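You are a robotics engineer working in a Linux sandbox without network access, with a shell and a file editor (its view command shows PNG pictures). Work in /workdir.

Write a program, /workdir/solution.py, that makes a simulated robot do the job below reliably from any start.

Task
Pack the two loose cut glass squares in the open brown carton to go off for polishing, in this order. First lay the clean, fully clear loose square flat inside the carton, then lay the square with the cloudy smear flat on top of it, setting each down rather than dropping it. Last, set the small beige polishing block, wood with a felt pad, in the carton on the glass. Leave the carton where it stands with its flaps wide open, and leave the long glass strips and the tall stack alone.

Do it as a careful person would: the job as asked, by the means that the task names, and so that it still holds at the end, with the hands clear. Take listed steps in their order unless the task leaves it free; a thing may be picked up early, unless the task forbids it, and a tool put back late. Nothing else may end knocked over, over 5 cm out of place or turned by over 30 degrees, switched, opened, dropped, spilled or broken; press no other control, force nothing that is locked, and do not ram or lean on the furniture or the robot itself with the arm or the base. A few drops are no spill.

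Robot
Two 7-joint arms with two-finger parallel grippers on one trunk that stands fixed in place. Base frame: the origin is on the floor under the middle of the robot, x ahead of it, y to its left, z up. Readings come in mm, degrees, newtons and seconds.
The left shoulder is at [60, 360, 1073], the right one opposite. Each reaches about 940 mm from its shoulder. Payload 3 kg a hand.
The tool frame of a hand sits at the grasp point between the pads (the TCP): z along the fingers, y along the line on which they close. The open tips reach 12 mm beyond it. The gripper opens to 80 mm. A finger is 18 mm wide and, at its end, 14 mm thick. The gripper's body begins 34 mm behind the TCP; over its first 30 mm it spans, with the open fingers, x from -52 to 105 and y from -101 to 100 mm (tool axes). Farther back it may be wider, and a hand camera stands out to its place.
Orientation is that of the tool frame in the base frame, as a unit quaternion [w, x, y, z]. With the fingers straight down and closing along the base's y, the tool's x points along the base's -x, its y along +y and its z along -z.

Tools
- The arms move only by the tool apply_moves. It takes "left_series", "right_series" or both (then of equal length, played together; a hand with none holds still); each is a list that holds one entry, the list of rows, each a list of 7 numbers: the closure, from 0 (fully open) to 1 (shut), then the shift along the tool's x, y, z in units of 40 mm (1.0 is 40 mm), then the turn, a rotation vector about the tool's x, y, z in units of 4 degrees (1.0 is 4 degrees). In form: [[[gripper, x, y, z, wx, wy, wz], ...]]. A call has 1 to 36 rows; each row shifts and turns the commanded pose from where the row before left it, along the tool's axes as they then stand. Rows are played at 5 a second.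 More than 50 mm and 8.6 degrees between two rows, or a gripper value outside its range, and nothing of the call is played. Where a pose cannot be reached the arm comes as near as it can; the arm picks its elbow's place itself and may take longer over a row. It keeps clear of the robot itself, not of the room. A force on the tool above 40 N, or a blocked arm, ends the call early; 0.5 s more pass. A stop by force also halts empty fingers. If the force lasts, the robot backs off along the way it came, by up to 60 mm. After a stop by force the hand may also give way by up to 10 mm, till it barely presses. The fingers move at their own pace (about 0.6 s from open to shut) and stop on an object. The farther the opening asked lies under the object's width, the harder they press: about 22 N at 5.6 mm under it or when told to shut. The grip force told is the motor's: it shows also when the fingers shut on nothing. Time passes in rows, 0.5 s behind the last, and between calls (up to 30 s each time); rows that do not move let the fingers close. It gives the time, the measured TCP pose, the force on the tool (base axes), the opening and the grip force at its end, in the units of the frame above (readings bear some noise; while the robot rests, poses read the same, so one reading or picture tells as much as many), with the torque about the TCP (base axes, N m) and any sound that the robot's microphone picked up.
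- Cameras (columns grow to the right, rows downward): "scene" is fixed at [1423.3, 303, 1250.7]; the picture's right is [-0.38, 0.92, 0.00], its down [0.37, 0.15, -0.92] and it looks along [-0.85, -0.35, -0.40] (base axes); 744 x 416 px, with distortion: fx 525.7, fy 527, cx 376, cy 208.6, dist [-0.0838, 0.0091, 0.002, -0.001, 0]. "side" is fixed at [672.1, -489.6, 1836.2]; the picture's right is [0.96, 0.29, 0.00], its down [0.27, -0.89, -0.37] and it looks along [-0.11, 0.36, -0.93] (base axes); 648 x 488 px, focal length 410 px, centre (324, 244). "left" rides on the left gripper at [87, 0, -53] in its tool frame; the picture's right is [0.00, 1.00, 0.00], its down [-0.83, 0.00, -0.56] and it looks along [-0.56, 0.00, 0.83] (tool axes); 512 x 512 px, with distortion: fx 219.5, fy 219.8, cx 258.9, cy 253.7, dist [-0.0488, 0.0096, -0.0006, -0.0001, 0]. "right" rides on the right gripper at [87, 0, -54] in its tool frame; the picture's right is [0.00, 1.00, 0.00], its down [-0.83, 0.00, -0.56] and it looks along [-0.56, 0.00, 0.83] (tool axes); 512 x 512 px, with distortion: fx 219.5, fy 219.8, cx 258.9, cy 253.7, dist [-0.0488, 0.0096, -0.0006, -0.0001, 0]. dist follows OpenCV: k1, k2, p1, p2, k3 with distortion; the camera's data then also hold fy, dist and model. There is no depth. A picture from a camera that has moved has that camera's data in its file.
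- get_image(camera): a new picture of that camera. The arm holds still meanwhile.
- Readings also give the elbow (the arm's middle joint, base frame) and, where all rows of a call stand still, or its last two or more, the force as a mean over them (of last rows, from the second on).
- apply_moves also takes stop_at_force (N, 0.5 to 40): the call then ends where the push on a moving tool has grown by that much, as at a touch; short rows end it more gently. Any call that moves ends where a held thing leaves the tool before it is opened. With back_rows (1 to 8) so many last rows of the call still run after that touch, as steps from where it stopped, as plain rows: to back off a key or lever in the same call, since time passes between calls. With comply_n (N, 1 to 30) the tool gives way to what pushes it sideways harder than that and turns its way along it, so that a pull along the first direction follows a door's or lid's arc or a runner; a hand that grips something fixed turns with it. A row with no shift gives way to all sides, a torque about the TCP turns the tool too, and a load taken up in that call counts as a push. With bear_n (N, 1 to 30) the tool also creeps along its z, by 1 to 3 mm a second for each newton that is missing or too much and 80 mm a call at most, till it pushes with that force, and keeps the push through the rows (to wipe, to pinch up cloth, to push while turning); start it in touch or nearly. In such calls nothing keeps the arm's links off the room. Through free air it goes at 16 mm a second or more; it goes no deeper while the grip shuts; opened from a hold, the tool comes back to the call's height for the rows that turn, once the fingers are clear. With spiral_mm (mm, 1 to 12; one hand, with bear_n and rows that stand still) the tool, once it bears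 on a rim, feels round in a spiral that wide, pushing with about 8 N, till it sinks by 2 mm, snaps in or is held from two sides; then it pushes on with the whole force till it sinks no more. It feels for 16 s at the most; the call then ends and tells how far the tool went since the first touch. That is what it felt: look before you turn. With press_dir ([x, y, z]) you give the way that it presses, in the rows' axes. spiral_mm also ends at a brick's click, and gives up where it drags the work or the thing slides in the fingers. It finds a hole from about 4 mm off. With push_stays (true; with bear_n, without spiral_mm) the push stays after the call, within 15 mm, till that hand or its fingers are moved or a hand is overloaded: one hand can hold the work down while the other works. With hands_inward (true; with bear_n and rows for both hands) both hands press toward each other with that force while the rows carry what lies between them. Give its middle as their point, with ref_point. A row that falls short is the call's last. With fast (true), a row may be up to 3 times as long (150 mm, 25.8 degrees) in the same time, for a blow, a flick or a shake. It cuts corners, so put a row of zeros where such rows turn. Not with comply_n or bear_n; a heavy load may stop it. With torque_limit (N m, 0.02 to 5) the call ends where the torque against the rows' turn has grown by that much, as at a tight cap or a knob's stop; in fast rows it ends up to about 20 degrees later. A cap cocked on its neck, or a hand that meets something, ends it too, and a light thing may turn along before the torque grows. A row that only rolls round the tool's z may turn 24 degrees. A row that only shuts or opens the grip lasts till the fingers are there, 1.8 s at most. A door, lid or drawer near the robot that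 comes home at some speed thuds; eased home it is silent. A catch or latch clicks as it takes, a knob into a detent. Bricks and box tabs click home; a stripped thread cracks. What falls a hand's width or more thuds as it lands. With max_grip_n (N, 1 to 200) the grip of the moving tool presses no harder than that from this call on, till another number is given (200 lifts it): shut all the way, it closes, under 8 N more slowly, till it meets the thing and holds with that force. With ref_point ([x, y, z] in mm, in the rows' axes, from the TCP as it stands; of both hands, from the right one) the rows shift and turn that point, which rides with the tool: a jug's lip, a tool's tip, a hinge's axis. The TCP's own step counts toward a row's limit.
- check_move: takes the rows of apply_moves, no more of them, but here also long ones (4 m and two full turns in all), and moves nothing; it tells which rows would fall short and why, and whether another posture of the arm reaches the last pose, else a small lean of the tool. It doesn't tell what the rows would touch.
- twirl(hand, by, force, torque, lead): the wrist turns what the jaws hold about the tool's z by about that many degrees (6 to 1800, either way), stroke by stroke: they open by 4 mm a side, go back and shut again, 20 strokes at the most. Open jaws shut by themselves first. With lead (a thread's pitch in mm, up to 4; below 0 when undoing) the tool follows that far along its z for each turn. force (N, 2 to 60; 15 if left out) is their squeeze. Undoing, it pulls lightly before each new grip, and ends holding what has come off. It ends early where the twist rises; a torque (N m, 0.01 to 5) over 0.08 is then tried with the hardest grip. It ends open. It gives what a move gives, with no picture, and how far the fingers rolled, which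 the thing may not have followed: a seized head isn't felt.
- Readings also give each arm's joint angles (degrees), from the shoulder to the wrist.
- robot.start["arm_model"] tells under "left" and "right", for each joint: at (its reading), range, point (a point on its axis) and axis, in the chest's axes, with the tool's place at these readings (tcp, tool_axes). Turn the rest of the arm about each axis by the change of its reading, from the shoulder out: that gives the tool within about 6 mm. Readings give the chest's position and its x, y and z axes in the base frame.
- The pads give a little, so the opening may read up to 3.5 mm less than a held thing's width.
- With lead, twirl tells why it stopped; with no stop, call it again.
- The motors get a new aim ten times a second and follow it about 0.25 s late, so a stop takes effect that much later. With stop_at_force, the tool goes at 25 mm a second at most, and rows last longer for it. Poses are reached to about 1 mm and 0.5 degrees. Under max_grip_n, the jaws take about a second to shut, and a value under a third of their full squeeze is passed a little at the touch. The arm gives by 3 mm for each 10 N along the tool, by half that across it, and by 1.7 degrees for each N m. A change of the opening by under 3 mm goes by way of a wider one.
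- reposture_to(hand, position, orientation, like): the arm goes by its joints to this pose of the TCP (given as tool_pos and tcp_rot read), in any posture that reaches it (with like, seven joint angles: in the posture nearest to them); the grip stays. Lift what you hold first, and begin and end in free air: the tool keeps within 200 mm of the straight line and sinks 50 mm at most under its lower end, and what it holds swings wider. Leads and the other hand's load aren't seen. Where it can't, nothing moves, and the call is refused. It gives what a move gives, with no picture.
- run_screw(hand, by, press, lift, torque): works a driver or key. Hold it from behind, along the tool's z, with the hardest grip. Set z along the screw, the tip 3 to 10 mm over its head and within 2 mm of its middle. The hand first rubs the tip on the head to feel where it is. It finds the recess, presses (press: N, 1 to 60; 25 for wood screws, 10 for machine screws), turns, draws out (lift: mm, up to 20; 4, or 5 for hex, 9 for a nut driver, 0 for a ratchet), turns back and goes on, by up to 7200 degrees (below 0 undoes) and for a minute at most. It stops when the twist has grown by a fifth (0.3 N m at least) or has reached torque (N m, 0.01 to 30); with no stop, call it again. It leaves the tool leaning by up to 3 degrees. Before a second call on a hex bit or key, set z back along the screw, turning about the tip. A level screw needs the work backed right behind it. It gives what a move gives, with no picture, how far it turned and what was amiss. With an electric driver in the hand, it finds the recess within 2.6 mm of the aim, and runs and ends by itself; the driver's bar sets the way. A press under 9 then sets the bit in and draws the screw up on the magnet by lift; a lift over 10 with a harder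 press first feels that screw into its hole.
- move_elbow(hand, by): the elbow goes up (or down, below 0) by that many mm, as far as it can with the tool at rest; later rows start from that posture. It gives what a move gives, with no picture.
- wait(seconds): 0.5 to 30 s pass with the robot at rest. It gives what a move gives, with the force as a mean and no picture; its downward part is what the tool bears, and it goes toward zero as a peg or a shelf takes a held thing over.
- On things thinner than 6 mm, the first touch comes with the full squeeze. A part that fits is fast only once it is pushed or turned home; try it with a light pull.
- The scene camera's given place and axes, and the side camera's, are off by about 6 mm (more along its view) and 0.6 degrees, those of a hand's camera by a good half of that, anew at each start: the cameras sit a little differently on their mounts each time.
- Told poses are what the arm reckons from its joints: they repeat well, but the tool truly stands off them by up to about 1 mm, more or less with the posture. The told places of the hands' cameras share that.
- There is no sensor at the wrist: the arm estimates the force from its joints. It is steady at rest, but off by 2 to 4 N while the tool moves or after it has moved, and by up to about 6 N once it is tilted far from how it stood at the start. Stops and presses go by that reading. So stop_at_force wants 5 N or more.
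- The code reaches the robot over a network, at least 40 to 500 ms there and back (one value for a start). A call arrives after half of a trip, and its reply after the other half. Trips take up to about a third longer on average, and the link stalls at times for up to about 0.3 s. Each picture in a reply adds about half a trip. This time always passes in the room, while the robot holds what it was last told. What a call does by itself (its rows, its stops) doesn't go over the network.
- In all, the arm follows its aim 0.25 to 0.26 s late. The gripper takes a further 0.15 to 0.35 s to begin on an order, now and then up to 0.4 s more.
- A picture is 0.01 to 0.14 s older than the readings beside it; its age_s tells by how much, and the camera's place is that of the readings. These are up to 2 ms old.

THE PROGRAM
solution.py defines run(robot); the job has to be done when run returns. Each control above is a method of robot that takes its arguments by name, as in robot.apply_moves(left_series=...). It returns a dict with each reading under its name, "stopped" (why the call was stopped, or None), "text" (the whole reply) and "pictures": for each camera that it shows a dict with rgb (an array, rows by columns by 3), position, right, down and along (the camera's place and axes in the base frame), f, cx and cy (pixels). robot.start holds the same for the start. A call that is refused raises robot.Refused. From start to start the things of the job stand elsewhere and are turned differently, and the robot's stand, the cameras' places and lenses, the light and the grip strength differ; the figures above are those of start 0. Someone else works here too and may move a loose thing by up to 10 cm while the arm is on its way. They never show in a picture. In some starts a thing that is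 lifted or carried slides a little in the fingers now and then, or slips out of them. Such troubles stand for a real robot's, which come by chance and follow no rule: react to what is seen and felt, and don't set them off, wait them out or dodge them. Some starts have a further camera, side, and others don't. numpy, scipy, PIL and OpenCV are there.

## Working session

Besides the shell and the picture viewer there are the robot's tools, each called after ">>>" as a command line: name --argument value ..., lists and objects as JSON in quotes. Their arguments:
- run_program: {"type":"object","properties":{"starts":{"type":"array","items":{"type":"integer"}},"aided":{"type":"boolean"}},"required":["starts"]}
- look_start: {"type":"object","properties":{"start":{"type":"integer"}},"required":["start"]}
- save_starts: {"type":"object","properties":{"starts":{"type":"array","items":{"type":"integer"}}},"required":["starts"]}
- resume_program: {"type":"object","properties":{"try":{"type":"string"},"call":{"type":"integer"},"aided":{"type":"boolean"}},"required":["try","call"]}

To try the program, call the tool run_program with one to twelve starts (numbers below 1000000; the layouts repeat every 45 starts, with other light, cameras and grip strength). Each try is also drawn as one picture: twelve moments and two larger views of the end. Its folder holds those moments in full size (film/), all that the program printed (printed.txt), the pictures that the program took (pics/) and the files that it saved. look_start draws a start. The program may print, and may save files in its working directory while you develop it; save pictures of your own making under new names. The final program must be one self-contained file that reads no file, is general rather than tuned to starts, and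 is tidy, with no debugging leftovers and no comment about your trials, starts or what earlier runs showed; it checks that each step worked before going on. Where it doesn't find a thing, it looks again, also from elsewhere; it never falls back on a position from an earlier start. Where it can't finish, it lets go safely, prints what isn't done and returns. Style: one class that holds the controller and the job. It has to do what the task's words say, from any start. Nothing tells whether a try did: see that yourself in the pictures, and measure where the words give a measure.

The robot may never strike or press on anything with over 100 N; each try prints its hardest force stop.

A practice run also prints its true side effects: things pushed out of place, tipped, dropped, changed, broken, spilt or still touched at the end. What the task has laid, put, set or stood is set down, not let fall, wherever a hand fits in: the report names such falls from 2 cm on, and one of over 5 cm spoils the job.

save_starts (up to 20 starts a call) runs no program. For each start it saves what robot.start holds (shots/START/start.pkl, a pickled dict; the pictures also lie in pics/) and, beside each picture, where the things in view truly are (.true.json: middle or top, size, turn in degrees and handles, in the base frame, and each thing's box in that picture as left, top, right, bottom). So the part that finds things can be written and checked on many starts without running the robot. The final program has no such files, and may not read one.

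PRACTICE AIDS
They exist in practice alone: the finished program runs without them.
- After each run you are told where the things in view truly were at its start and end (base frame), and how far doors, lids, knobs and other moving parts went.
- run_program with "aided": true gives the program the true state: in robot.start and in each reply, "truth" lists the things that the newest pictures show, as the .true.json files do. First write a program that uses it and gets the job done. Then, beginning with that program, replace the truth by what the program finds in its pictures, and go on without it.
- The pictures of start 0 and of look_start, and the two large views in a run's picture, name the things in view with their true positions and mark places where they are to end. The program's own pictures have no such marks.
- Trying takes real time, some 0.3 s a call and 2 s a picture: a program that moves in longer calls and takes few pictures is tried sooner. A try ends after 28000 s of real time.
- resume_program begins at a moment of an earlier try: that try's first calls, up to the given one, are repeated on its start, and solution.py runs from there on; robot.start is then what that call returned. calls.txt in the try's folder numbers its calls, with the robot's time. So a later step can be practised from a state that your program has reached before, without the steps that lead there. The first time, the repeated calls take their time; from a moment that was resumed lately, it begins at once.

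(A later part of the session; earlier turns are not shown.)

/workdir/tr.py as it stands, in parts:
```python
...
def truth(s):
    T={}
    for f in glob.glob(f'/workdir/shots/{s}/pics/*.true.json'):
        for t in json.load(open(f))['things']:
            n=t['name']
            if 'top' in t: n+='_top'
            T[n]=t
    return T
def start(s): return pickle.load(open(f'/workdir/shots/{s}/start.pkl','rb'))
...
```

```bash
cd /workdir; mkdir -p v; cat > mont.py <<'E'
import sys, cv2, numpy as np
def mont(ims, cols, out=None, scale=1):
    h=max(i.shape[0] for i in ims); w=max(i.shape[1] for i in ims)
    rows=(len(ims)+cols-1)//cols
    M=np.zeros((rows*h,cols*w,3),np.uint8)
    for k,i in enumerate(ims):
        if i.ndim==2: i=np.dstack([i]*3)
        M[k//cols*h:k//cols*h+i.shape[0],k%cols*w:k%cols*w+i.shape[1]]=i
    if scale!=1: M=cv2.resize(M,None,fx=scale,fy=scale,interpolation=cv2.INTER_AREA if scale<1 else cv2.INTER_CUBIC)
    if out: cv2.imwrite(out,M)
    return M
if __name__=='__main__':
    out,cols,scale=sys.argv[1],int(sys.argv[2]),float(sys.argv[3])
    mont([cv2.imread(f) for f in sys.argv[4:]],cols,out,scale)
E
python3 mont.py v/a.png 2 1 shots/{1,2,3,5,6,8}/pics/000_scene.png; python3 mont.py v/b.png 3 1 shots/{1,2,3,5,6,8}/pics/000_right.png
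```

```text
(no output)
```

View /workdir/v/a.png

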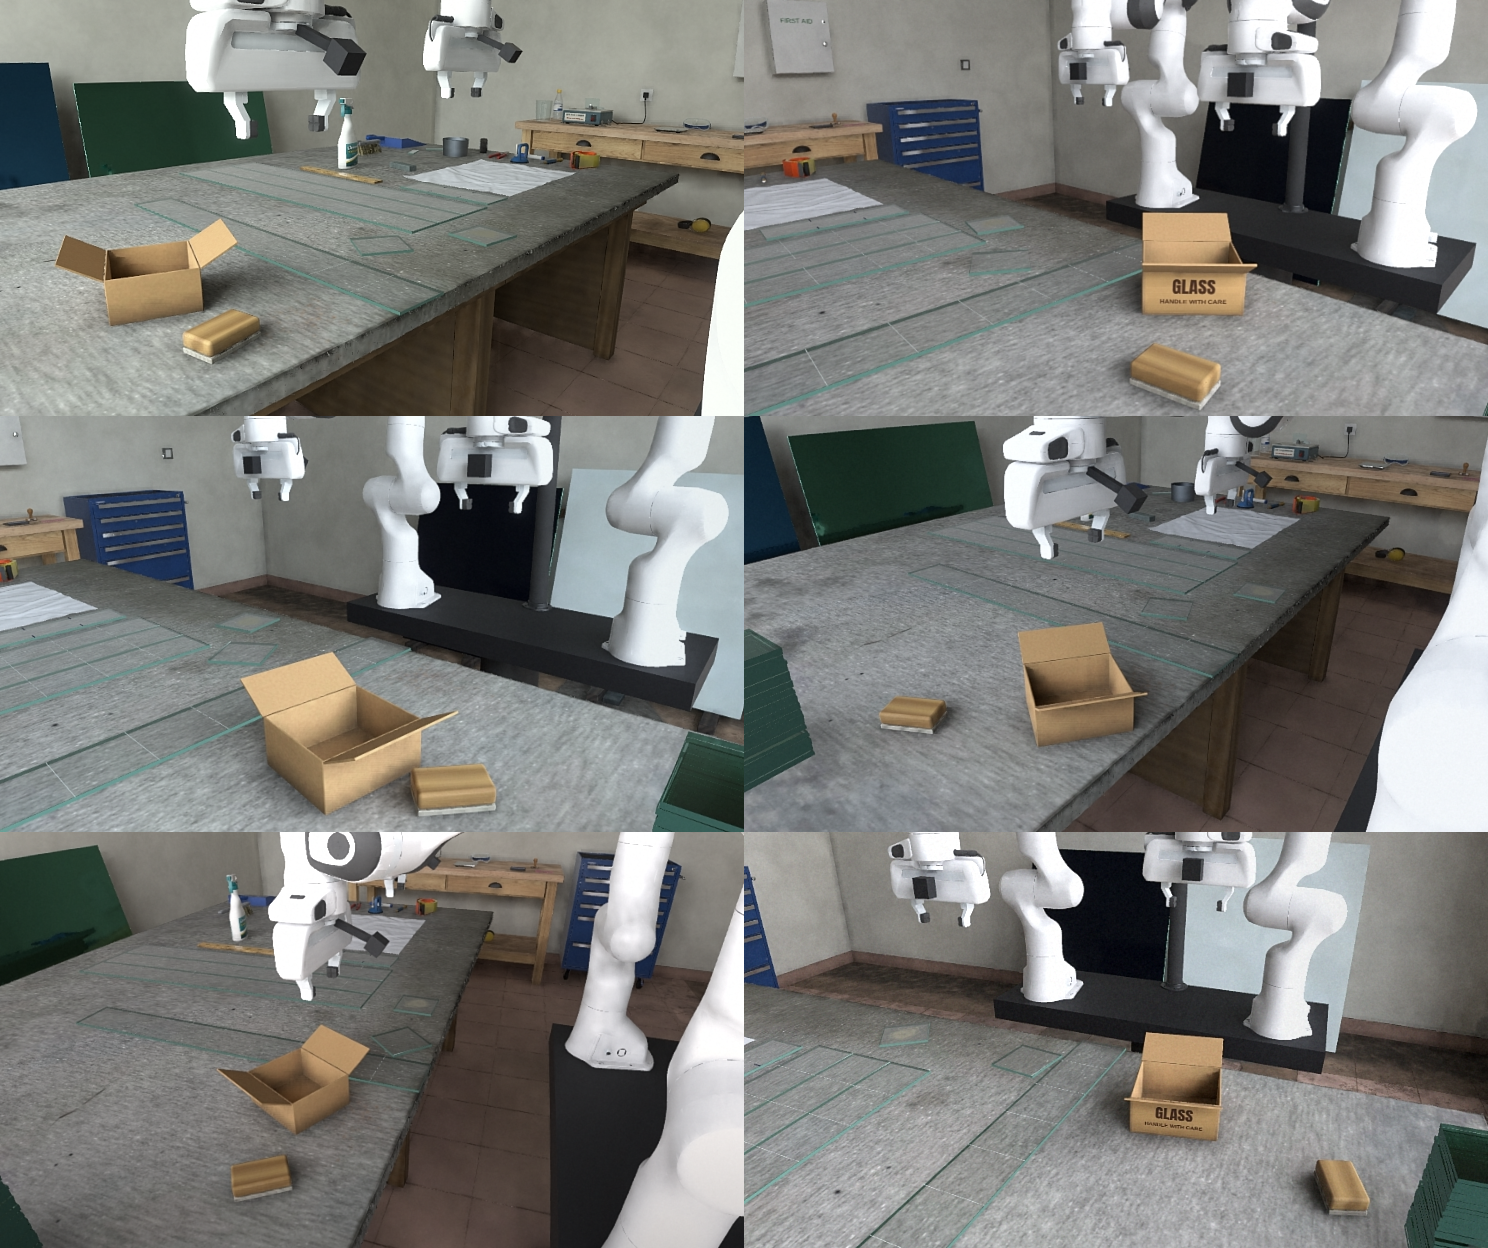

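View /workdir/v/b.png

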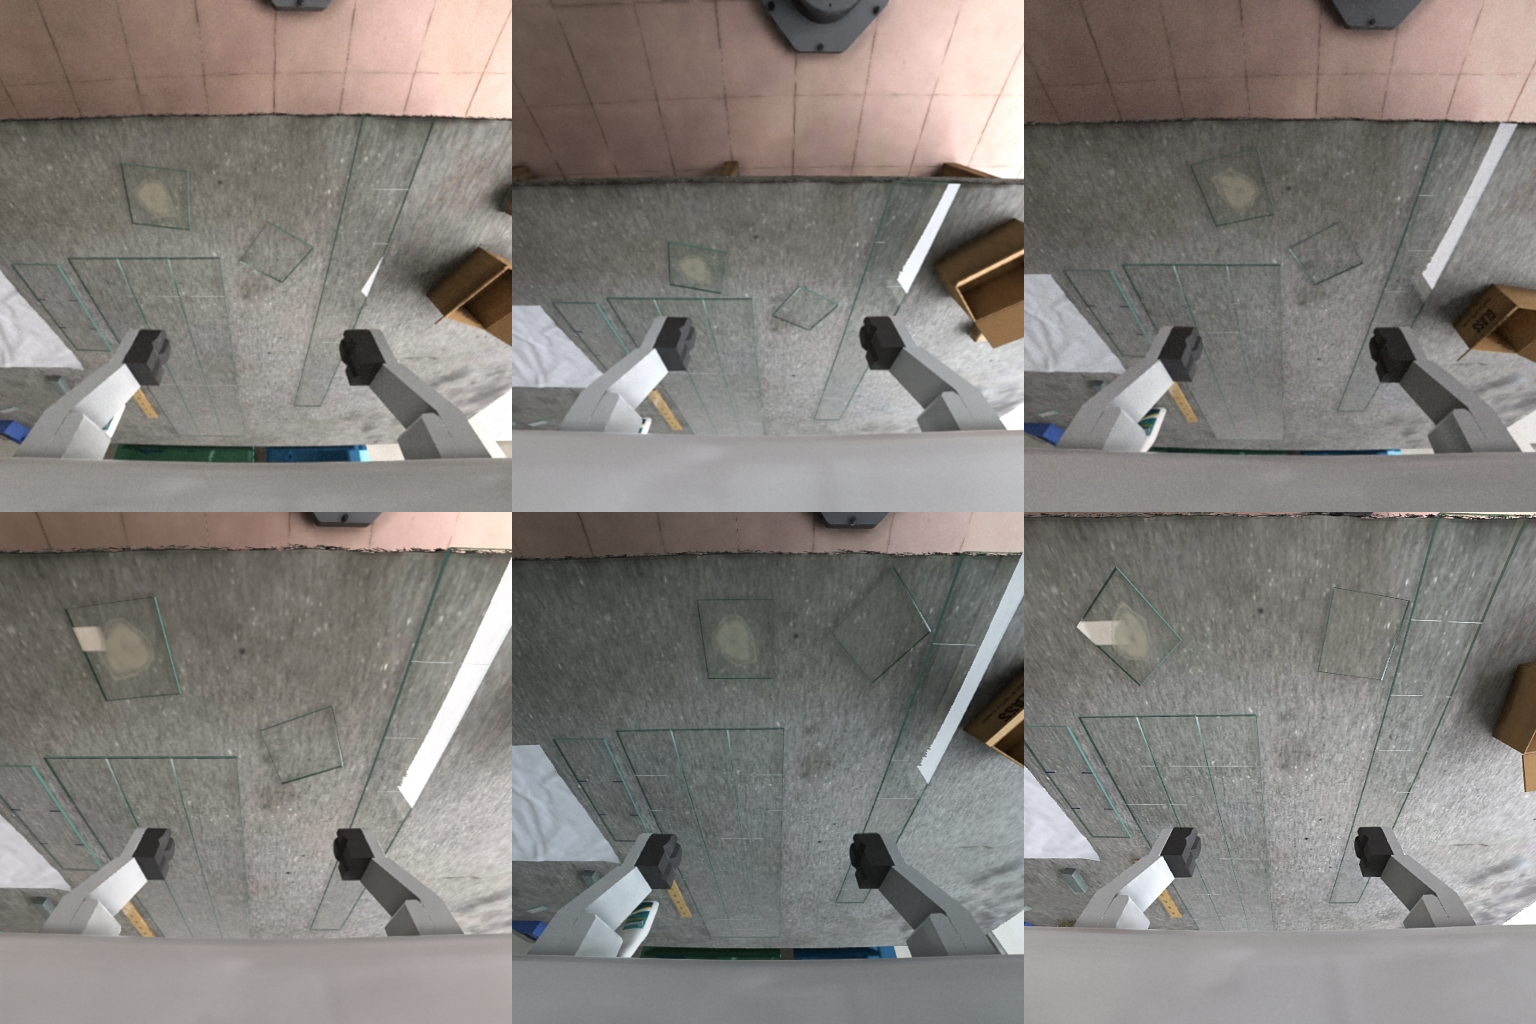

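```bash
cd /workdir; cat > lib.py <<'E'
import numpy as np, cv2
from scipy.spatial.transform import Rotation as Rot
def project(p,P):
    P=np.asarray(P,float); d=P-np.asarray(p['position'])
    z=d@np.asarray(p['along']); zz=np.maximum(z,1e-3)
    x=d@np.asarray(p['right'])/zz; y=d@np.asarray(p['down'])/zz
    k1,k2,p1,p2,k3=p.get('dist',np.zeros(5)); r2=x*x+y*y
    s=1+k1*r2+k2*r2**2+k3*r2**3
    xd=x*s+2*p1*x*y+p2*(r2+2*x*x); yd=y*s+p1*(r2+2*y*y)+2*p2*x*y
    u=p['f']*xd+p['cx']; v=p.get('fy',p['f'])*yd+p['cy']
    bad=(z<1)|(r2>4)
    return np.stack([np.where(bad,-1e4,u),np.where(bad,-1e4,v)],-1)
def ortho(p,x0,x1,y0,y1,z,res=1.0):
    xs=np.arange(x0,x1,res); ys=np.arange(y0,y1,res)
    X,Y=np.meshgrid(xs,ys,indexing='ij')
    uv=project(p,np.stack([X,Y,np.full_like(X,z)],-1)).astype(np.float32)
    return cv2.remap(p['rgb'],uv[...,0],uv[...,1],cv2.INTER_CUBIC)
def quatR(q): return Rot.from_quat([q[1],q[2],q[3],q[0]]).as_matrix()
E
python3 - <<'E'
import sys; sys.path.insert(0,'/workdir')
from lib import *; from tr import *; from mont import mont
ims=[]
for s in [0,1,3,5,14,30]:
    d=start(s)
    o=ortho(d['pictures']['side'],350,1300,-800,900,800,2)
    ims.append(o[...,::-1])
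mont(ims,2,'v/a.png')
for s in range(35):
    d=start(s)
    r=[]
    for h in ('left','right'):
        R=quatR(d[h+'_tcp_rot']); p=d['pictures'][h]
        r.append(np.round(R.T@(p['position']-d[h+'_tool_pos']),1)); r.append(np.round(R.T@p['along'],2))
    print(s,*r,p['f'],p['rgb'].shape,d['pictures']['scene']['position'],d['pictures']['side']['position'],d['pictures']['scene']['rgb'].shape)
E
```

```text
0 [ 87.   -0.6 -53.6] [-0.56 -0.    0.83] [ 86.9   0.4 -53.8] [-0.56 -0.    0.83] 219.5 (512, 512, 3) [1423.3  303.  1250.7] [ 672.1 -489.6 1836.2] (416, 744, 3)
1 [ 86.1  -0.7 -53.4] [-0.56  0.    0.83] [ 87.    0.2 -54.1] [-0.56  0.    0.83] 219.5 (512, 512, 3) [  93.4  672.8 1150.8] [ 951.3  -40.3 1842.2] (416, 744, 3)
2 [ 86.    0.3 -53.6] [-0.56 -0.    0.83] [ 87.2  -0.4 -53.9] [-0.56 -0.    0.83] 219.5 (512, 512, 3) [1252.9  676.7 1144.1] [ 758.7 -156.8 1878.6] (416, 744, 3)
3 [ 85.4  -0.  -53.6] [-0.56  0.    0.83] [ 86.8  -0.2 -54. ] [-0.56  0.    0.83] 219.5 (512, 512, 3) [1299.9  594.  1180. ] [1019.7   57.7 1829.1] (416, 744, 3)
4 [ 87.1   0.6 -53.6] [-0.56  0.    0.83] [ 85.8  -0.3 -54.1] [-0.56  0.    0.83] 219.5 (512, 512, 3) [ 162.5 -910.9 1129.5] [ 830.9  317.8 1935.4] (416, 744, 3)
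5 [ 86.7   1.  -53.7] [-0.56  0.    0.83] [ 85.9  -0.6 -54. ] [-0.56 -0.    0.83] 219.5 (512, 512, 3) [  87.6  776.5 1289.1] [ 579.9 -206.  2306.2] (416, 744, 3)
6 [ 87.4  -0.3 -53.5] [-0.56 -0.    0.83] [ 86.3   0.6 -53.9] [-0.56  0.    0.83] 219.5 (512, 512, 3) [ 297.7  808.2 1348.9] [ 609.6   65.6 1887.7] (416, 744, 3)
7 [ 85.7   0.5 -53.6] [-0.56 -0.    0.83] [ 87.4  -0.9 -53.9] [-0.56 -0.    0.83] 219.5 (512, 512, 3) [1009.8  805.9 1238.8] [ 879.9  -92.7 1966.3] (416, 744, 3)
8 [ 86.6  -0.5 -53.7] [-0.56 -0.    0.83] [ 87.2   0.4 -53.8] [-0.56 -0.    0.83] 219.5 (512, 512, 3) [1456.   435.4 1326.8] [ 948.2  -84.2 2316.1] (416, 744, 3)
9 [ 85.6   0.  -53.6] [-0.56  0.    0.83] [ 87.2  -0.4 -53.5] [-0.56  0.    0.83] 219.5 (512, 512, 3) [1519.1 -268.9 1300.1] [ 863.9  242.2 1930. ] (416, 744, 3)
10 [ 86.4  -0.8 -53.3] [-0.56  0.    0.83] [ 87.1   0.3 -54.2] [-0.56  0.    0.83] 219.5 (512, 512, 3) [1378.8 -450.1 1186.1] [ 615.1 -105.5 2296.9] (416, 744, 3)
11 [ 87.5  -0.1 -53.7] [-0.56 -0.    0.83] [ 86.    0.6 -54.1] [-0.56 -0.    0.83] 219.5 (512, 512, 3) [ 450.6 -877.3 1266.8] [ 844.2 -289.2 1932.1] (416, 744, 3)
12 [ 86.1   0.6 -53.9] [-0.56  0.    0.83] [ 86.6  -0.4 -54.1] [-0.56  0.    0.83] 219.5 (512, 512, 3) [1424.3  606.1 1135.7] [ 729.3 -327.6 1899.7] (416, 744, 3)
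13 [ 86.7   0.7 -53.8] [-0.56  0.    0.83] [ 86.4  -0.4 -53.9] [-0.56 -0.    0.83] 219.5 (512, 512, 3) [1290.3  602.1 1388.5] [ 653.4  -32.  1996.2] (416, 744, 3)
14 [ 86.9   0.3 -53.6] [-0.56 -0.    0.83] [ 86.3  -0.1 -53.8] [-0.56 -0.    0.83] 219.5 (512, 512, 3) [1810.8  641.  1465.9] [ 658.4   67.9 2314.7] (416, 744, 3)
15 [ 86.5  -0.7 -53.4] [-0.56 -0.    0.83] [ 86.7   0.4 -54.3] [-0.56 -0.    0.83] 219.5 (512, 512, 3) [1181.5  823.1 1246.3] [ 496.2  -60.  2035.6] (416, 744, 3)
16 [ 85.8   0.4 -53.8] [-0.56 -0.    0.83] [ 87.3  -0.6 -53.8] [-0.56  0.    0.83] 219.5 (512, 512, 3) [ 956.2 -910.1 1200.8] [ 910.2  -38.4 2312.9] (416, 744, 3)
17 [ 86.9   1.2 -53.5] [-0.56 -0.    0.83] [ 86.2  -0.3 -54.3] [-0.56 -0.    0.83] 219.5 (512, 512, 3) [1681.5  810.8 1348.7] [ 961.1  192.2 1938.7] (416, 744, 3)
18 [ 87.   -1.  -53.6] [-0.56  0.    0.83] [ 86.7   0.6 -53.9] [-0.56 -0.    0.83] 219.5 (512, 512, 3) [  69.7  797.9 1337.9] [ 882.8  -56.8 1876.7] (416, 744, 3)
19 [ 86.3  -0.4 -53.9] [-0.56 -0.    0.83] [ 86.9  -0.1 -53.9] [-0.56 -0.    0.83] 219.5 (512, 512, 3) [ 278.1  896.6 1231.1] [ 417.4  -52.6 2000.4] (416, 744, 3)
20 [ 85.8   0.2 -53.6] [-0.56 -0.    0.83] [ 87.1  -0.4 -53.8] [-0.56 -0.    0.83] 219.5 (512, 512, 3) [1345.9 -790.9 1195. ] [ 395.   334.3 2236.4] (416, 744, 3)
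21 [ 87.4  -0.1 -53.8] [-0.56 -0.    0.83] [ 86.2   0.3 -54.2] [-0.56 -0.    0.83] 219.5 (512, 512, 3) [ 161.5  653.8 1277.5] [ 772.1 -162.6 1914.8] (416, 744, 3)
22 [ 87.4   0.2 -53.3] [-0.56  0.    0.83] [ 86.4   0.3 -54.1] [-0.56  0.    0.83] 219.5 (512, 512, 3) [1001.6  736.5 1186.6] [ 909.3 -175.  1836.7] (416, 744, 3)
23 [ 86.8   0.9 -53.7] [-0.56  0.    0.83] [ 86.3  -0.6 -53.9] [-0.56  0.    0.83] 219.5 (512, 512, 3) [1582.7 -196.1 1264.8] [ 887.1 -197.9 1916. ] (416, 744, 3)
24 [ 86.    0.3 -53.3] [-0.56  0.    0.83] [ 87.1  -0.7 -54. ] [-0.56  0.    0.83] 219.5 (512, 512, 3) [1292.1  614.6 1171.8] [1014.9 -258.2 1901.7] (416, 744, 3)
25 [ 86.1  -0.3 -53.5] [-0.56  0.    0.83] [ 86.9   0.1 -53.7] [-0.56  0.    0.83] 219.5 (512, 512, 3) [1528.9  382.4 1387.7] [ 687.4  -32.4 2083.5] (416, 744, 3)
26 [ 87.1   0.5 -53.7] [-0.56  0.    0.83] [ 85.8  -0.3 -54.1] [-0.56 -0.    0.83] 219.5 (512, 512, 3) [ 682.1 -941.2 1167.4] [ 793.4 -139.3 1894.5] (416, 744, 3)
27 [ 87.2  -0.  -53.5] [-0.56 -0.    0.83] [ 86.3   0.3 -53.9] [-0.56  0.    0.83] 219.5 (512, 512, 3) [1017.1  910.4 1319.7] [ 994.8 -111.5 1979.8] (416, 744, 3)
28 [ 86.3  -1.  -53.5] [-0.56 -0.    0.83] [ 86.9   0.3 -54. ] [-0.56 -0.    0.83] 219.5 (512, 512, 3) [1443.9 -491.3 1236. ] [ 466.6  517.2 2275.6] (416, 744, 3)
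29 [ 85.9   0.8 -53.4] [-0.56 -0.    0.83] [ 86.6  -0.9 -53.9] [-0.56 -0.    0.83] 219.5 (512, 512, 3) [1050.7 -893.4 1291.8] [ 592.8 -208.7 1989. ] (416, 744, 3)
30 [ 87.7   0.2 -53.4] [-0.56 -0.    0.83] [ 85.7   0.2 -53.9] [-0.56 -0.    0.83] 219.5 (512, 512, 3) [1362.1  621.9 1284.7] [ 919.1 -265.4 1915.4] (416, 744, 3)
31 [ 87.4   0.7 -53.4] [-0.56  0.    0.83] [ 86.   -0.2 -54.1] [-0.56  0.    0.83] 219.5 (512, 512, 3) [ 232.7 -910.7 1228.9] [ 944.2 -115.4 1970.5] (416, 744, 3)
32 [ 86.9  -0.8 -53.6] [-0.56  0.    0.83] [ 86.7   0.7 -54. ] [-0.56 -0.    0.83] 219.5 (512, 512, 3) [ 727.3  901.  1271.5] [ 890.2   25.8 1899.6] (416, 744, 3)
33 [ 87.6  -0.1 -53.8] [-0.56  0.    0.83] [ 86.4   0.5 -54. ] [-0.56 -0.    0.83] 219.5 (512, 512, 3) [ 549.9  714.  1288. ] [ 694.1 -292.9 2210.5] (416, 744, 3)
34 [ 86.9   0.8 -53.3] [-0.56  0.    0.83] [ 86.2  -0.4 -53.8] [-0.56 -0.    0.83] 219.5 (512, 512, 3) [ 885.2  995.7 1148.1] [ 935.1 -195.1 1897.4] (416, 744, 3)
```

View /workdir/v/a.png

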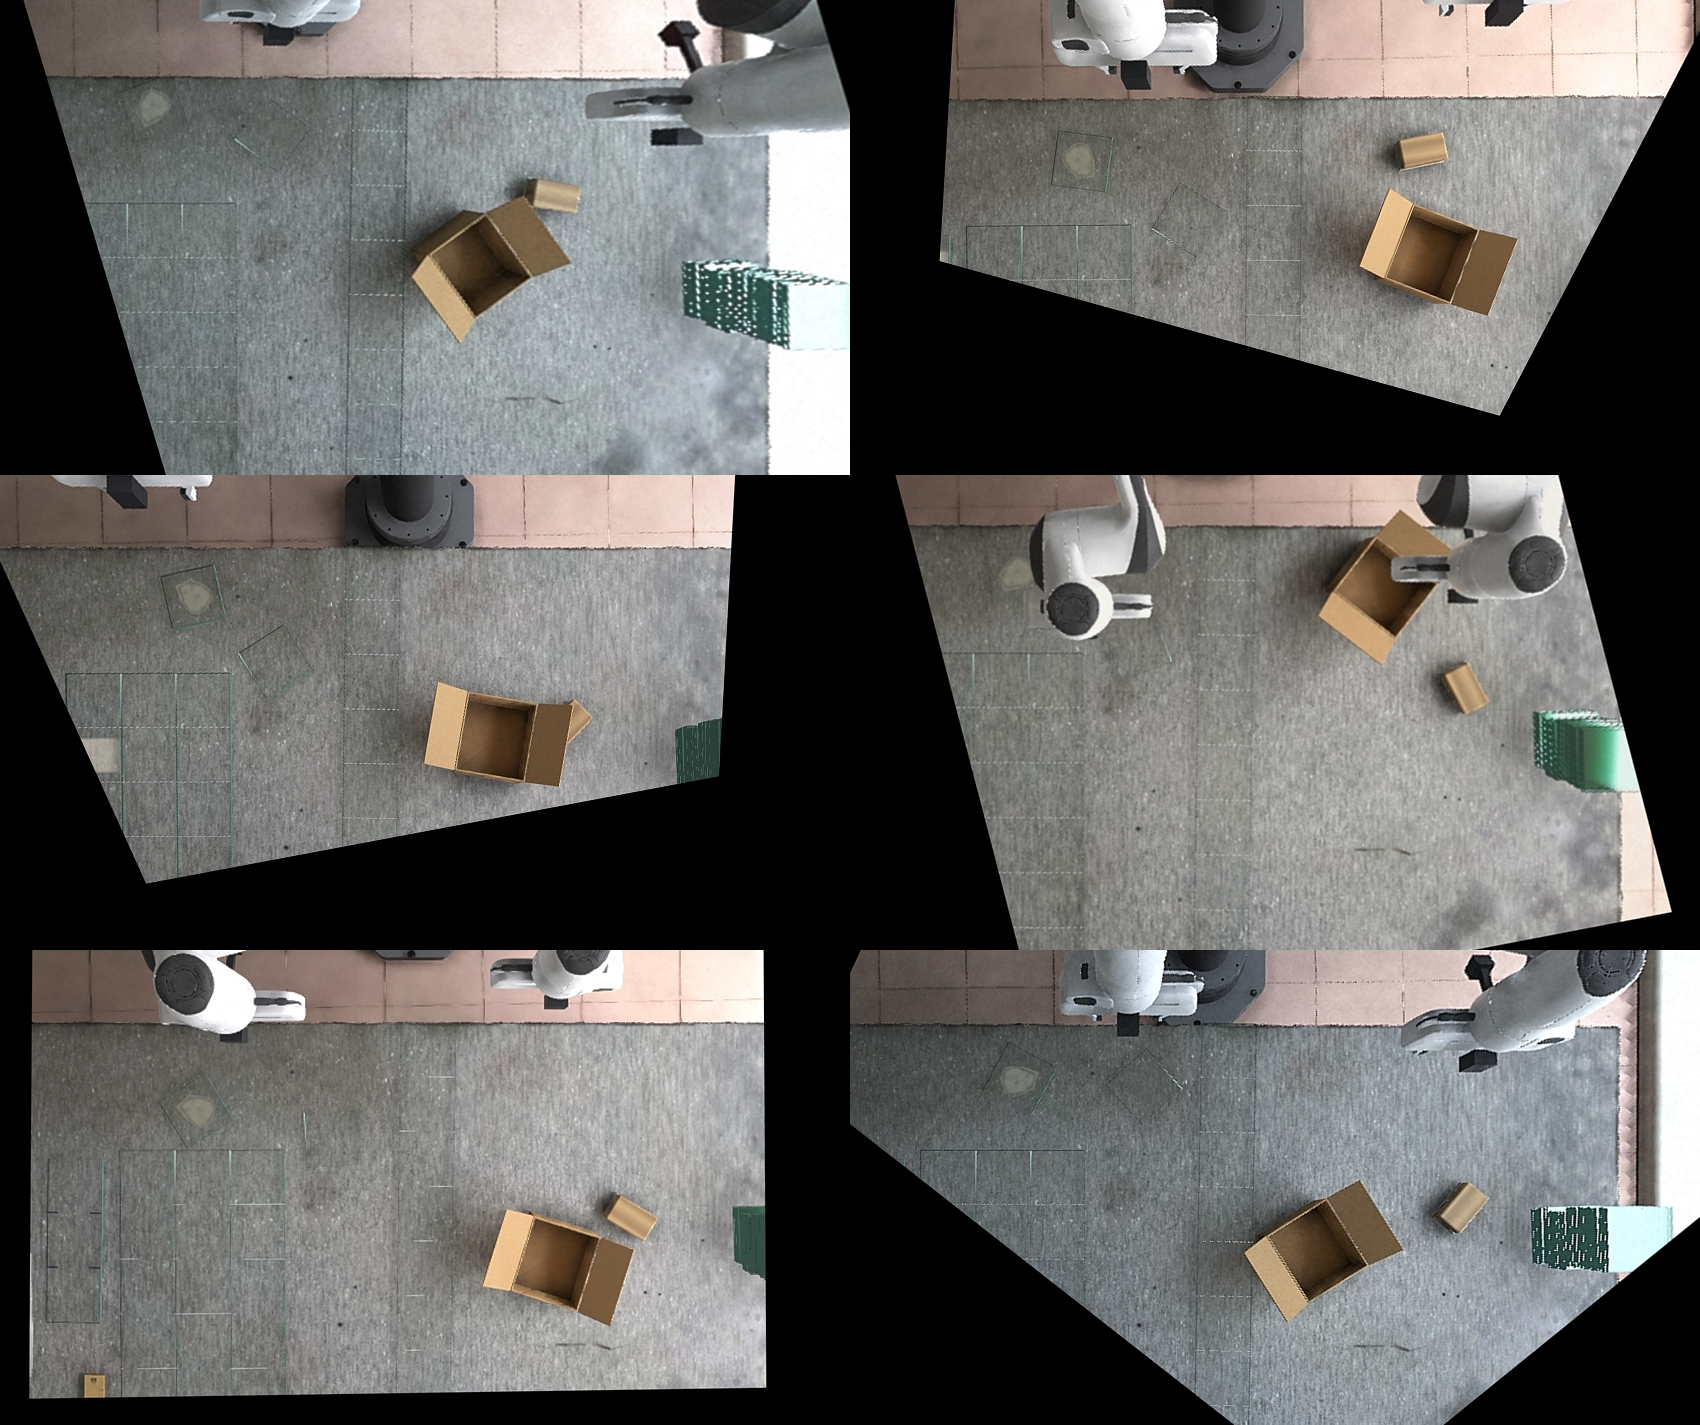

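```bash
cd /workdir; cat > base.py <<'E'
import numpy as np, cv2, pickle
from scipy.spatial.transform import Rotation as Rot
np.set_printoptions(precision=2, suppress=True, linewidth=200)
def quatR(q): return Rot.from_quat([q[1],q[2],q[3],q[0]]).as_matrix()
def Rquat(R):
    x,y,z,w=Rot.from_matrix(R).as_quat(); return [float(w),float(x),float(y),float(z)]
def rot(axis,deg):
    a=np.asarray(axis,float); return Rot.from_rotvec(a/np.linalg.norm(a)*np.radians(deg)).as_matrix()
DOWN=np.diag([-1.,1,-1])
def down(yaw): return rot([0,0,1],yaw)@DOWN
def frame(z,y):
    z=np.asarray(z,float); z=z/np.linalg.norm(z); y=np.asarray(y,float); y=y-z*(y@z); y/=np.linalg.norm(y)
    return np.column_stack([np.cross(y,z),y,z])
class B:
    def __init__(s,robot):
        s.r=robot; s.last=robot.start; s.grip={h:1-robot.start[h+'_opening']/80 for h in('left','right')}
        for h in s.grip: s.grip[h]=float(np.clip(s.grip[h],0,1))
        s.truth={}; s.note(robot.start); s.saved={}
    def note(s,r):
        for k,v in r.items():
            if k not in('pictures','truth'): s.last={**s.last,k:v}
        if 'truth' in r:
            t=r['truth']; t=t['things'] if isinstance(t,dict) else t
            for x in t: s.truth[x['name']+('_top' if 'top' in x else '')]=x
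        return r
    def pose(s,h): return np.array(s.last[h+'_tool_pos'],float),quatR(s.last[h+'_tcp_rot'])
    def rows(s,h,way,step=45,turn=8):
        p,R=s.pose(h); rows=[]
        for q,Q,g in way:
            q=p if q is None else np.asarray(q,float); Q=R if Q is None else Q
            if g is not None: s.grip[h]=g
            w=Rot.from_matrix(R.T@Q).as_rotvec(); n=max(1,int(np.ceil(max(np.linalg.norm(q-p)/step,np.degrees(np.linalg.norm(w))/turn))))
            d=(q-p)/n; dR=Rot.from_rotvec(w/n).as_matrix()
            for i in range(n):
                rows.append([float(s.grip[h]),*map(float,R.T@d/40),*map(float,np.degrees(w/n)/4)]); R=R@dR; p=p+d
        return rows
    def path(s,h,way,step=45,turn=8,hold=0,**kw):
        rows=s.rows(h,way,step,turn); rows+=[[rows[-1][0],0,0,0,0,0,0]]*hold
        for i in range(0,len(rows),36):
            r=s.note(s.r.apply_moves(**{h+'_series':[rows[i:i+36]]},**kw))
            if r['stopped']: break
        return r
    def go(s,h,p=None,R=None,g=None,**kw): return s.path(h,[(p,R,g)],**kw)
    def by(s,h,d,**kw): return s.go(h,s.pose(h)[0]+np.asarray(d,float),**kw)
    def show(s,h,tag=''):
        l=s.last; print(tag,h,'t',l['t'],'p',l[h+'_tool_pos'],'F',l[h+'_contact_force'],'T',l[h+'_ft_torque'],'op',l[h+'_opening'],l[h+'_gripper_force'],'q',l[h+'_joint angles'],'stop',l['stopped'])
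    def pic(s,cam,name=None):
        r=s.note(s.r.get_image(camera=cam)); p=r['pictures'][cam]
        if name:
            p=dict(p); p['state']={k:v for k,v in s.last.items() if k not in('pictures','truth','text','arm_model')}; p['truth']=dict(s.truth)
            pickle.dump(p,open(name+'.pkl','wb'))
        return p
    def tell(s,*names):
        for n in names:
            t=s.truth[n]; print('   truth',n,t.get('centre'),t.get('yaw'),t.get('tilt'),t.get('foot_top_z'),t.get('now'))
G1,G2,BL,CT='single glass square','smeared glass square','felt polishing block','small carton'
E
cat > e1.py <<'E'
def run(robot):
    b=B(robot); h='right'
    print(type(robot.start['truth']))
    # hand geometry pictures: the left camera looks at the right hand
    b.go('right',[600,-120,1050],down(0),0); b.show(h)
    zc=np.array([-0.56,0,0.83])
    Rl=frame([0,-1,0],[-1,0,0])@rot([0,1,0],34)
    print(Rl, Rl@zc)
    cam=np.array([600,90,1085.]); 
    r=b.go('left',cam-Rl@np.array([87,0,-53]),Rl); b.show('left'); print(r['text']); print(r.keys(), r['pictures'].keys())
    for k,yaw in enumerate([0,45,90,135]):
        b.go('right',[600,-120,1050],down(yaw),0); b.show(h); b.pic('left',f'hand{k}')
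    b.go('right',[600,-120,1050],down(90),1); b.pic('left','hand4')
    b.go('right',[600,-120,1050],down(-90),0); b.pic('left','hand5')
    b.go('left',[500,300,1100],down(0))
    # touch the table
    b.go(h,[560,-370,830],down(0),0.25); b.show(h)
    r=b.by(h,[0,0,-30],step=2,stop_at_force=6); b.show(h,'table'); print(r['text'])
    r=b.note(robot.wait(seconds=0.5)); b.show(h)
    b.by(h,[0,0,20]); b.show(h)
    c=np.array(b.truth[G1]['centre']); 
    b.go(h,[c[0],c[1],830],down(0)); b.show(h)
    r=b.by(h,[0,0,-30],step=2,stop_at_force=6); b.show(h,'glass')
    r=b.note(robot.wait(seconds=0.5)); b.show(h)
    b.pic('side'); b.tell(G1)
    r=b.by(h,[-30,0,0],step=5,bear_n=5); b.show(h,'drag'); print(r['text'])
    b.pic('side'); b.tell(G1)
    r=b.by(h,[0,30,0],step=5,bear_n=10); b.show(h,'drag')
    b.pic('side'); b.tell(G1)
    r=b.go(h,None,down(30),turn=3,bear_n=5); b.show(h,'turn')
    b.pic('side'); b.tell(G1); b.pic('right')
    b.by(h,[0,0,40]); b.show(h)
E
cat base.py e1.py > solution.py
```

```text
(no output)
```

>>> run_program --starts '[0]' --aided true

```text
start 0: the program ran to its end; ended at 50 s after 31 calls; force stops 0; side effects: none; picture: runs/003_start0/film.png
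truly, at the start (base frame, mm): single glass square middle [614.0, -262.0, 802.0], turned -36.0 degrees; small carton top [863.0, 113.0, 804.0], turned 36.0 degrees; smeared glass square middle [564.0, -499.0, 802.0], turned -70.0 degrees; felt polishing block middle [734.0, 287.0, 815.0], turned 80.0 degrees; carton back flap middle [806.0, 191.0, 886.0], turned to 150.0 degrees (shut 0.0, open 150.0); first square of the single glass strip middle [552.0, -47.0, 802.0], turned -91.0 degrees; second square of the single glass strip middle [661.0, -49.0, 802.0], turned -91.0 degrees; small carton middle [863.0, 113.0, 835.0], turned 36.0 degrees; carton front flap middle [920.0, 35.0, 886.0], turned to 150.0 degrees (shut 0.0, open 150.0); third square of the single glass strip middle [770.0, -51.0, 802.0], turned -91.0 degrees
truly, at the end (base frame, mm): single glass square middle [584.0, -232.0, 802.0], turned -34.0 degrees; small carton top [863.0, 113.0, 804.0], turned 36.0 degrees; smeared glass square middle [564.0, -499.0, 802.0], turned -70.0 degrees; felt polishing block middle [734.0, 287.0, 815.0], turned 80.0 degrees; first square of the single glass strip middle [552.0, -47.0, 802.0], turned -91.0 degrees; second square of the single glass strip middle [661.0, -49.0, 802.0], turned -91.0 degrees; third square of the single glass strip middle [770.0, -51.0, 802.0], turned -91.0 degrees; first square of the left glass strip middle [806.0, -388.0, 802.0], turned -90.0 degrees; fourth square of the single glass strip middle [879.0, -52.0, 802.0], turned -91.0 degrees; first square of the middle glass strip middle [806.0, -498.0, 802.0], turned -90.0 degrees; second square of the left glass strip middle [915.0, -388.0, 802.0], turned -90.0 degrees; carton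 back flap middle [806.0, 191.0, 886.0], turned to 150.0 degrees (shut 0.0, open 150.0); second square of the middle glass strip middle [915.0, -497.0, 802.0], turned -90.0 degrees; carton front flap middle [920.0, 35.0, 886.0], turned to 150.0 degrees (shut 0.0, open 150.0); first square of the right glass strip middle [807.0, -608.0, 802.0], turned -90.0 degrees; small carton middle [863.0, 113.0, 835.0], turned 36.0 degrees
truly, parts that move: carton back flap turns from 0 (shut) to 150 (open) degrees: 150 at the start, 150 to 150 on the way, 150 at the end; carton front flap turns from 0 (shut) to 150 (open) degrees: 150 at the start, 150 to 150 on the way, 150 at the end
9 0.0 q [-6.6, 20.5, 4.7, 136.6, -4.2, 23.1, 1.5] stop None
 right t 35.9 p [560.7, -370.9, 832.5] F [-1.2, -1.0, 0.4] T [0.33, 0.1, -0.12] op 59.9 0.1 q [-6.9, 17.4, 5.2, 137.1, -3.5, 25.6, 1.1] stop None
 right t 37.2 p [614.9, -261.8, 829.1] F [1.1, -1.7, 0.9] T [0.18, 0.21, -0.12] op 59.9 0.0 q [3.3, 25.3, 6.5, 124.1, -5.6, 31.1, 13.8] stop None
glass right t 39.7 p [614.4, -261.8, 817.4] F [-0.6, -1.7, -1.0] T [0.21, -0.03, -0.11] op 59.9 0.0 q [3.4, 26.8, 6.3, 124.0, -5.8, 29.5, 13.9] stop stopped in row 9 (right hand): the force on the tool changed by as much as was asked; the commanded pose now lies on the row's line, as far along as the tool got
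 right t 40.9 p [614.5, -261.8, 817.4] F [-0.7, -2.0, -0.5] T [0.28, -0.1, -0.15] op 59.9 0.0 q [3.3, 26.8, 6.3, 124.0, -5.8, 29.5, 13.8] stop None
   truth single glass square [614.0, -262.0, 802.0] -36.0 0 [800.0, 805.0] None
drag right t 43.0 p [586.0, -261.7, 817.2] F [2.8, -2.4, 5.1] T [0.29, 0.17, -0.23] op 59.9 0.0 q [3.8, 23.5, 6.3, 130.2, -5.8, 26.2, 15.1] stop None
t: 43.0
left_tool_pos: [500.7, 299.8, 1099.1]
left_tcp_rot: [-0.002, 0.0, 1.0, 0.0]
left_contact_force: [-1.6, 2.2, 1.1]
left_ft_torque: [-0.17, -0.22, 0.13]
left_opening: 79.9
left_gripper_force: 0.0
left_joint angles: [-2.6, -19.2, 9.6, 134.6, 3.5, 64.6, 5.0]
left_elbow: [34.0, 345.0, 1397.9]
right_tool_pos: [586.0, -261.7, 817.2]
right_tcp_rot: [0.004, 0.003, 1.0, 0.0]
right_contact_force: [2.8, -2.4, 5.1]
right_ft_torque: [0.29, 0.17, -0.23]
right_opening: 59.9
right_gripper_force: 0.0
right_joint angles: [3.8, 23.5, 6.3, 130.2, -5.8, 26.2, 15.1]
right_elbow: [260.1, -338.0, 1330.1]
right joints allow a turn about the tool's z of: [150.0, -260.0]
chest position: [-0.0, 0.0, 1073.2]
chest axes: [[1.0, 0.0, 0.0001], [0.0, 1.0, 0.0], [-0.0001, 0.0, 1.0]]
   truth single glass square [586.0, -262.0, 802.0] -37.0 0 [800.0, 805.0] None
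drag right t 45.2 p [585.3, -232.3, 817.2] F [0.1, -2.9, 8.6] T [-0.1, 0.06, -0.07] op 59.9 0.1 q [6.5, 24.2, 6.6, 128.9, -6.1, 26.9, 18.2] stop None
   truth single glass square [585.0, -232.0, 802.0] -37.0 0 [800.0, 805.0] None
turn right t 48.4 p [584.7, -231.6, 817.5] F [-1.9, -1.3, 4.6] T [0.35, 0.08, -0.23] op 59.7 0.0 q [0.5, 24.7, 12.3, 128.4, -11.2, 28.3, -8.6] stop None
   truth single glass square [584.0, -232.0, 802.0] -34.0 0 [800.0, 805.0] None
 right t 50.2 p [583.8, -232.2, 855.2] F [-0.9, 0.1, -0.2] T [0.08, 0.13, -0.03] op 59.9 0.0 q [-0.8, 19.5, 14.0, 129.1, -8.8, 32.8, -10.4] stop None
```

```bash
cd /workdir; ls runs/003_start0 runs/003_start0/pics | head -60; head -c 6000 runs/003_start0/printed.txt; cat runs/003_start0/calls.txt | cut -c1-200 | head -40
```

```text
runs/003_start0:
calls.txt
film
film.png
hand0.pkl
hand1.pkl
hand2.pkl
hand3.pkl
hand4.pkl
hand5.pkl
pics
printed.txt
solution.py

runs/003_start0/pics:
000_left.json
000_left.png
000_right.json
000_right.png
000_scene.json
000_scene.png
000_side.json
000_side.png
005_left.json
005_left.png
007_left.json
007_left.png
010_left.json
010_left.png
012_left.json
012_left.png
014_left.json
014_left.png
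017_left.json
017_left.png
028_side.json
028_side.png
031_side.json
031_side.png
033_side.json
033_side.png
036_side.json
036_side.png
037_right.json
037_right.png
<class 'list'>
 right t 2.6 p [599.6, -121.9, 1051.1] F [1.0, 0.4, -1.2] T [0.0, 0.38, -0.06] op 79.9 0.1 q [9.7, 8.4, 14.8, 111.1, -2.5, 60.7, 25.5] stop None
[[ 0.   -1.    0.  ]
 [ 0.56  0.   -0.83]
 [ 0.83  0.    0.56]] [ 0. -1. -0.]
 left t 7.0 p [599.7, -2.3, 1043.1] F [-1.4, 0.6, -4.3] T [0.09, -0.03, 0.43] op 79.9 0.0 q [-4.3, 38.8, 23.1, 112.9, 110.8, 101.1, 26.6] stop None
t: 7.0
left_tool_pos: [599.7, -2.3, 1043.1]
left_tcp_rot: [0.623, 0.331, -0.333, 0.625]
left_contact_force: [-1.4, 0.6, -4.3]
left_ft_torque: [0.09, -0.03, 0.43]
left_opening: 79.9
left_gripper_force: 0.0
left_joint angles: [-4.3, 38.8, 23.1, 112.9, 110.8, 101.1, 26.6]
left_elbow: [319.1, 347.0, 1272.2]
right_tool_pos: [599.6, -122.2, 1050.8]
right_tcp_rot: [0.0, 0.0, 1.0, 0.0]
right_contact_force: [1.2, -1.4, -1.0]
right_ft_torque: [0.28, 0.31, 0.08]
right_opening: 79.9
right_gripper_force: 0.1
right_joint angles: [9.7, 8.5, 14.8, 111.1, -2.5, 60.7, 25.5]
right_elbow: [179.9, -318.3, 1374.0]
left joints allow a turn about the tool's z of: [240.0, -90.0]
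chest position: [-0.0, -0.1, 1073.2]
chest axes: [[1.0, -0.0001, 0.0001], [0.0001, 1.0, 0.0001], [-0.0001, -0.0001, 1.0]]
dict_keys(['stopped', 'text', 't', 'left_tool_pos', 'left_tcp_rot', 'left_contact_force', 'left_ft_torque', 'left_opening', 'left_gripper_force', 'left_joint angles', 'left_elbow', 'right_tool_pos', 'right_tcp_rot', 'right_contact_force', 'right_ft_torque', 'right_opening', 'right_gripper_force', 'right_joint angles', 'right_elbow', "left joints allow a turn about the tool's z of", 'chest position', 'chest axes', 'truth', 'pictures']) dict_keys([])
 right t 8.7 p [599.8, -118.7, 1049.0] F [-0.5, -1.2, 1.0] T [0.34, 0.07, -0.03] op 79.9 0.1 q [9.9, 8.9, 14.9, 110.8, -2.6, 60.6, 25.9] stop None
 right t 10.9 p [601.0, -119.7, 1050.5] F [0.9, -0.8, 0.7] T [0.13, 0.28, -0.2] op 79.9 0.0 q [7.2, 9.0, 17.6, 110.7, -3.1, 60.9, -18.9] stop None
 right t 13.1 p [599.7, -119.6, 1050.0] F [0.0, -0.4, -0.1] T [0.23, 0.05, -0.04] op 79.9 0.1 q [4.6, 9.1, 20.4, 110.8, -3.8, 60.9, -63.5] stop None
 right t 15.2 p [599.9, -120.4, 1049.8] F [1.3, -0.4, -0.5] T [0.17, 0.25, -0.08] op 79.9 0.0 q [1.7, 8.9, 23.3, 111.3, -4.1, 60.3, -108.3] stop None
 right t 30.7 p [560.9, -370.9, 831.1] F [-0.5, 0.0, 0.7] T [0.22, 0.1, -0.15] op 59.9 0.0 q [-7.1, 17.6, 5.4, 137.1, -3.5, 25.4, 0.7] stop None
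table right t 33.9 p [561.3, -371.0, 812.2] F [0.7, -0.3, 1.2] T [0.29, 0.12, -0.02] op 59.9 0.2 q [-6.5, 20.5, 4.7, 136.6, -4.2, 23.1, 1.6] stop stopped in row 12 (right hand): the force on the tool changed by as much as was asked; the commanded pose now lies on the row's line, as far along as the tool got
t: 33.9
left_tool_pos: [500.8, 299.7, 1099.1]
left_tcp_rot: [-0.002, 0.0, 1.0, 0.0]
left_contact_force: [-0.3, 0.5, 0.0]
left_ft_torque: [0.03, -0.04, 0.27]
left_opening: 79.9
left_gripper_force: 0.0
left_joint angles: [-2.6, -19.2, 9.6, 134.6, 3.5, 64.6, 5.0]
left_elbow: [34.0, 345.0, 1397.9]
right_tool_pos: [561.3, -371.0, 812.2]
right_tcp_rot: [0.0, -0.002, 1.0, 0.0]
right_contact_force: [0.7, -0.3, 1.2]
right_ft_torque: [0.29, 0.12, -0.02]
right_opening: 59.9
right_gripper_force: 0.2
right_joint angles: [-6.5, 20.5, 4.7, 136.6, -4.2, 23.1, 1.6]
right_elbow: [246.9, -375.0, 1340.0]
right joints allow a turn about the tool's z of: [160.0, -250.0]
chest position: [0.1, 0.0, 1073.2]
chest axes: [[1.0, 0.0, 0.0], [0.0, 1.0, 0.0], [0.0, 0.0, 1.0]]
stopped in row 12 (right hand): the force on the tool changed by as much as was asked; the commanded pose now lies on the row's line, as far along as the tool got
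 right t 35.0 p [561.4, -370.9, 812.2] F [0.4, -0.9, 1.9] T [0.38, 0.07, -0.09] op 59.9 0.0 q [-6.6, 20.5, 4.7, 136.6, -4.2, 23.1, 1.5] stop None
 right t 35.9 p [560.7, -370.9, 832.5] F [-1.2, -1.0, 0.4] T [0.33, 0.1, -0.12] op 59.9 0.1 q [-6.9, 17.4, 5.2, 137.1, -3.5, 25.6, 1.1] stop None
 right t 37.2 p [614.9, -261.8, 829.1] F [1.1, -1.7, 0.9] T [0.18, 0.21, -0.12] op 59.9 0.0 q [3.3, 25.3, 6.5, 124.1, -5.6, 31.1, 13.8] stop None
glass right t 39.7 p [614.4, -261.8, 817.4] F [-0.6, -1.7, -1.0] T [0.21, -0.03, -0.11] op 59.9 0.0 q [3.4, 26.8, 6.3, 124.0, -5.8, 29.5, 13.9] stop stopped in row 9 (right hand): the force on the tool changed by as much as was asked; the commanded pose now lies on the row's line, as far along as the tool got
 right t 40.9 p [614.5, -261.8, 817.4] F [-0.7, -2.0, -0.5] T [0.28, -0.1, -0.15] op 59.9 0.0 q [3.3, 26.8, 6.3, 124.0, -5.8, 29.5, 13.8] stop None
   truth single glass square [614.0, -262.0, 802.0] -36.0 0 [800.0, 805.0] None
drag right t 43.0 p [586.0, -261.7, 817.2] F [2.8, -2.4, 5.1] T [0.29, 0.17, -0.23] op 59.9 0.0 q [3.8, 23.5, 6.3, 130.2, -5.8, 26.2, 15.1] stop None
t: 43.0
left_tool_pos: [500.7, 299.8, 1099.1]
left_tcp_rot: [-0.002, 0.0, 1.0, 0.0]
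left_contact_force: [-1.6, 2.2, 1.1]
left_ft_torque: [-0.17, -0.22, 0.13]
left_opening: 79.9
left_gripper_force: 0.0
left_joint angles: [-2.6, -19.2, 9.6, 134.6, 3.5, 64.6, 5.0]
left_elbow: [34.0, 345.0, 1397.9]
right_tool_pos: [586.0, -261.7, 817.2]
right_tcp_rot: [0.004, 0.003, 1.0, 0.0]
right_contact_force: [2.8, -2.4, 5.1]
right_ft_torque: [0.29, 0.17, -0.23]
right_opening: 59.9
right_gripper_force: 0.0
right_joint angles: [3.8, 23.5, 6.3, 130.2, -5.8, 26.2, 15.1]
right_elbow: [260.1, -338.0, 1330.1]
right joints allow a turn about the tool's z of: [150.0, -260.0]
chest position: [-0.0, 0.0, 1073.2]
chest axes: [[1.0, 0.0, 0.0001], [0.0, 1.0, 0.0], [-0.0001, 0.0, 1.0]]
   truth single glass square [586.0, -262.0, 802.0] -37.0 0 [800.0, 805.0] None
drag right t 45.2 p [585.3, -232.3, 817.2] F [0.1, -2.9, 8.6] T [-0.1, 0.06, -0.07] op 59.9 0.1 q [6.5, 24.2, 6.6, 128.9, -6.1, 26.9, 18.2] stop None
   truth single glass square [585.0, -232.0, 802.0] -37.0 0 [800.0, 805.0] None
turn right t 48.4 p [584.7, -231.6, 817.5] F [-1.9, -1.3, 4.6] T [0.35, 0.08, -0.23] op 59.7 0.0 q [0.5, 24.7, 12.3, 128.4, -11.2, 28.3, -8.6] stop None
   truth single glass square [584.0, -232.0, 802.0] -31 2.6 s apply_moves
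2 7.0 s apply_moves
3 8.7 s apply_moves
4 8.9 s get_image
5 10.9 s apply_moves
6 11.1 s get_image
7 13.1 s apply_moves
8 13.2 s get_image
9 15.2 s apply_moves
10 15.4 s get_image
11 17.4 s apply_moves
12 17.6 s get_image
13 23.0 s apply_moves
14 23.2 s get_image
15 27.6 s apply_moves
16 30.7 s apply_moves
17 33.9 s apply_moves
18 35.0 s wait
19 35.9 s apply_moves
20 37.2 s apply_moves
21 39.7 s apply_moves
22 40.9 s wait
23 41.0 s get_image
24 43.0 s apply_moves
25 43.2 s get_image
26 45.2 s apply_moves
27 45.4 s get_image
28 48.4 s apply_moves
29 48.8 s get_image
30 49.1 s get_image
31 50.2 s apply_moves
```

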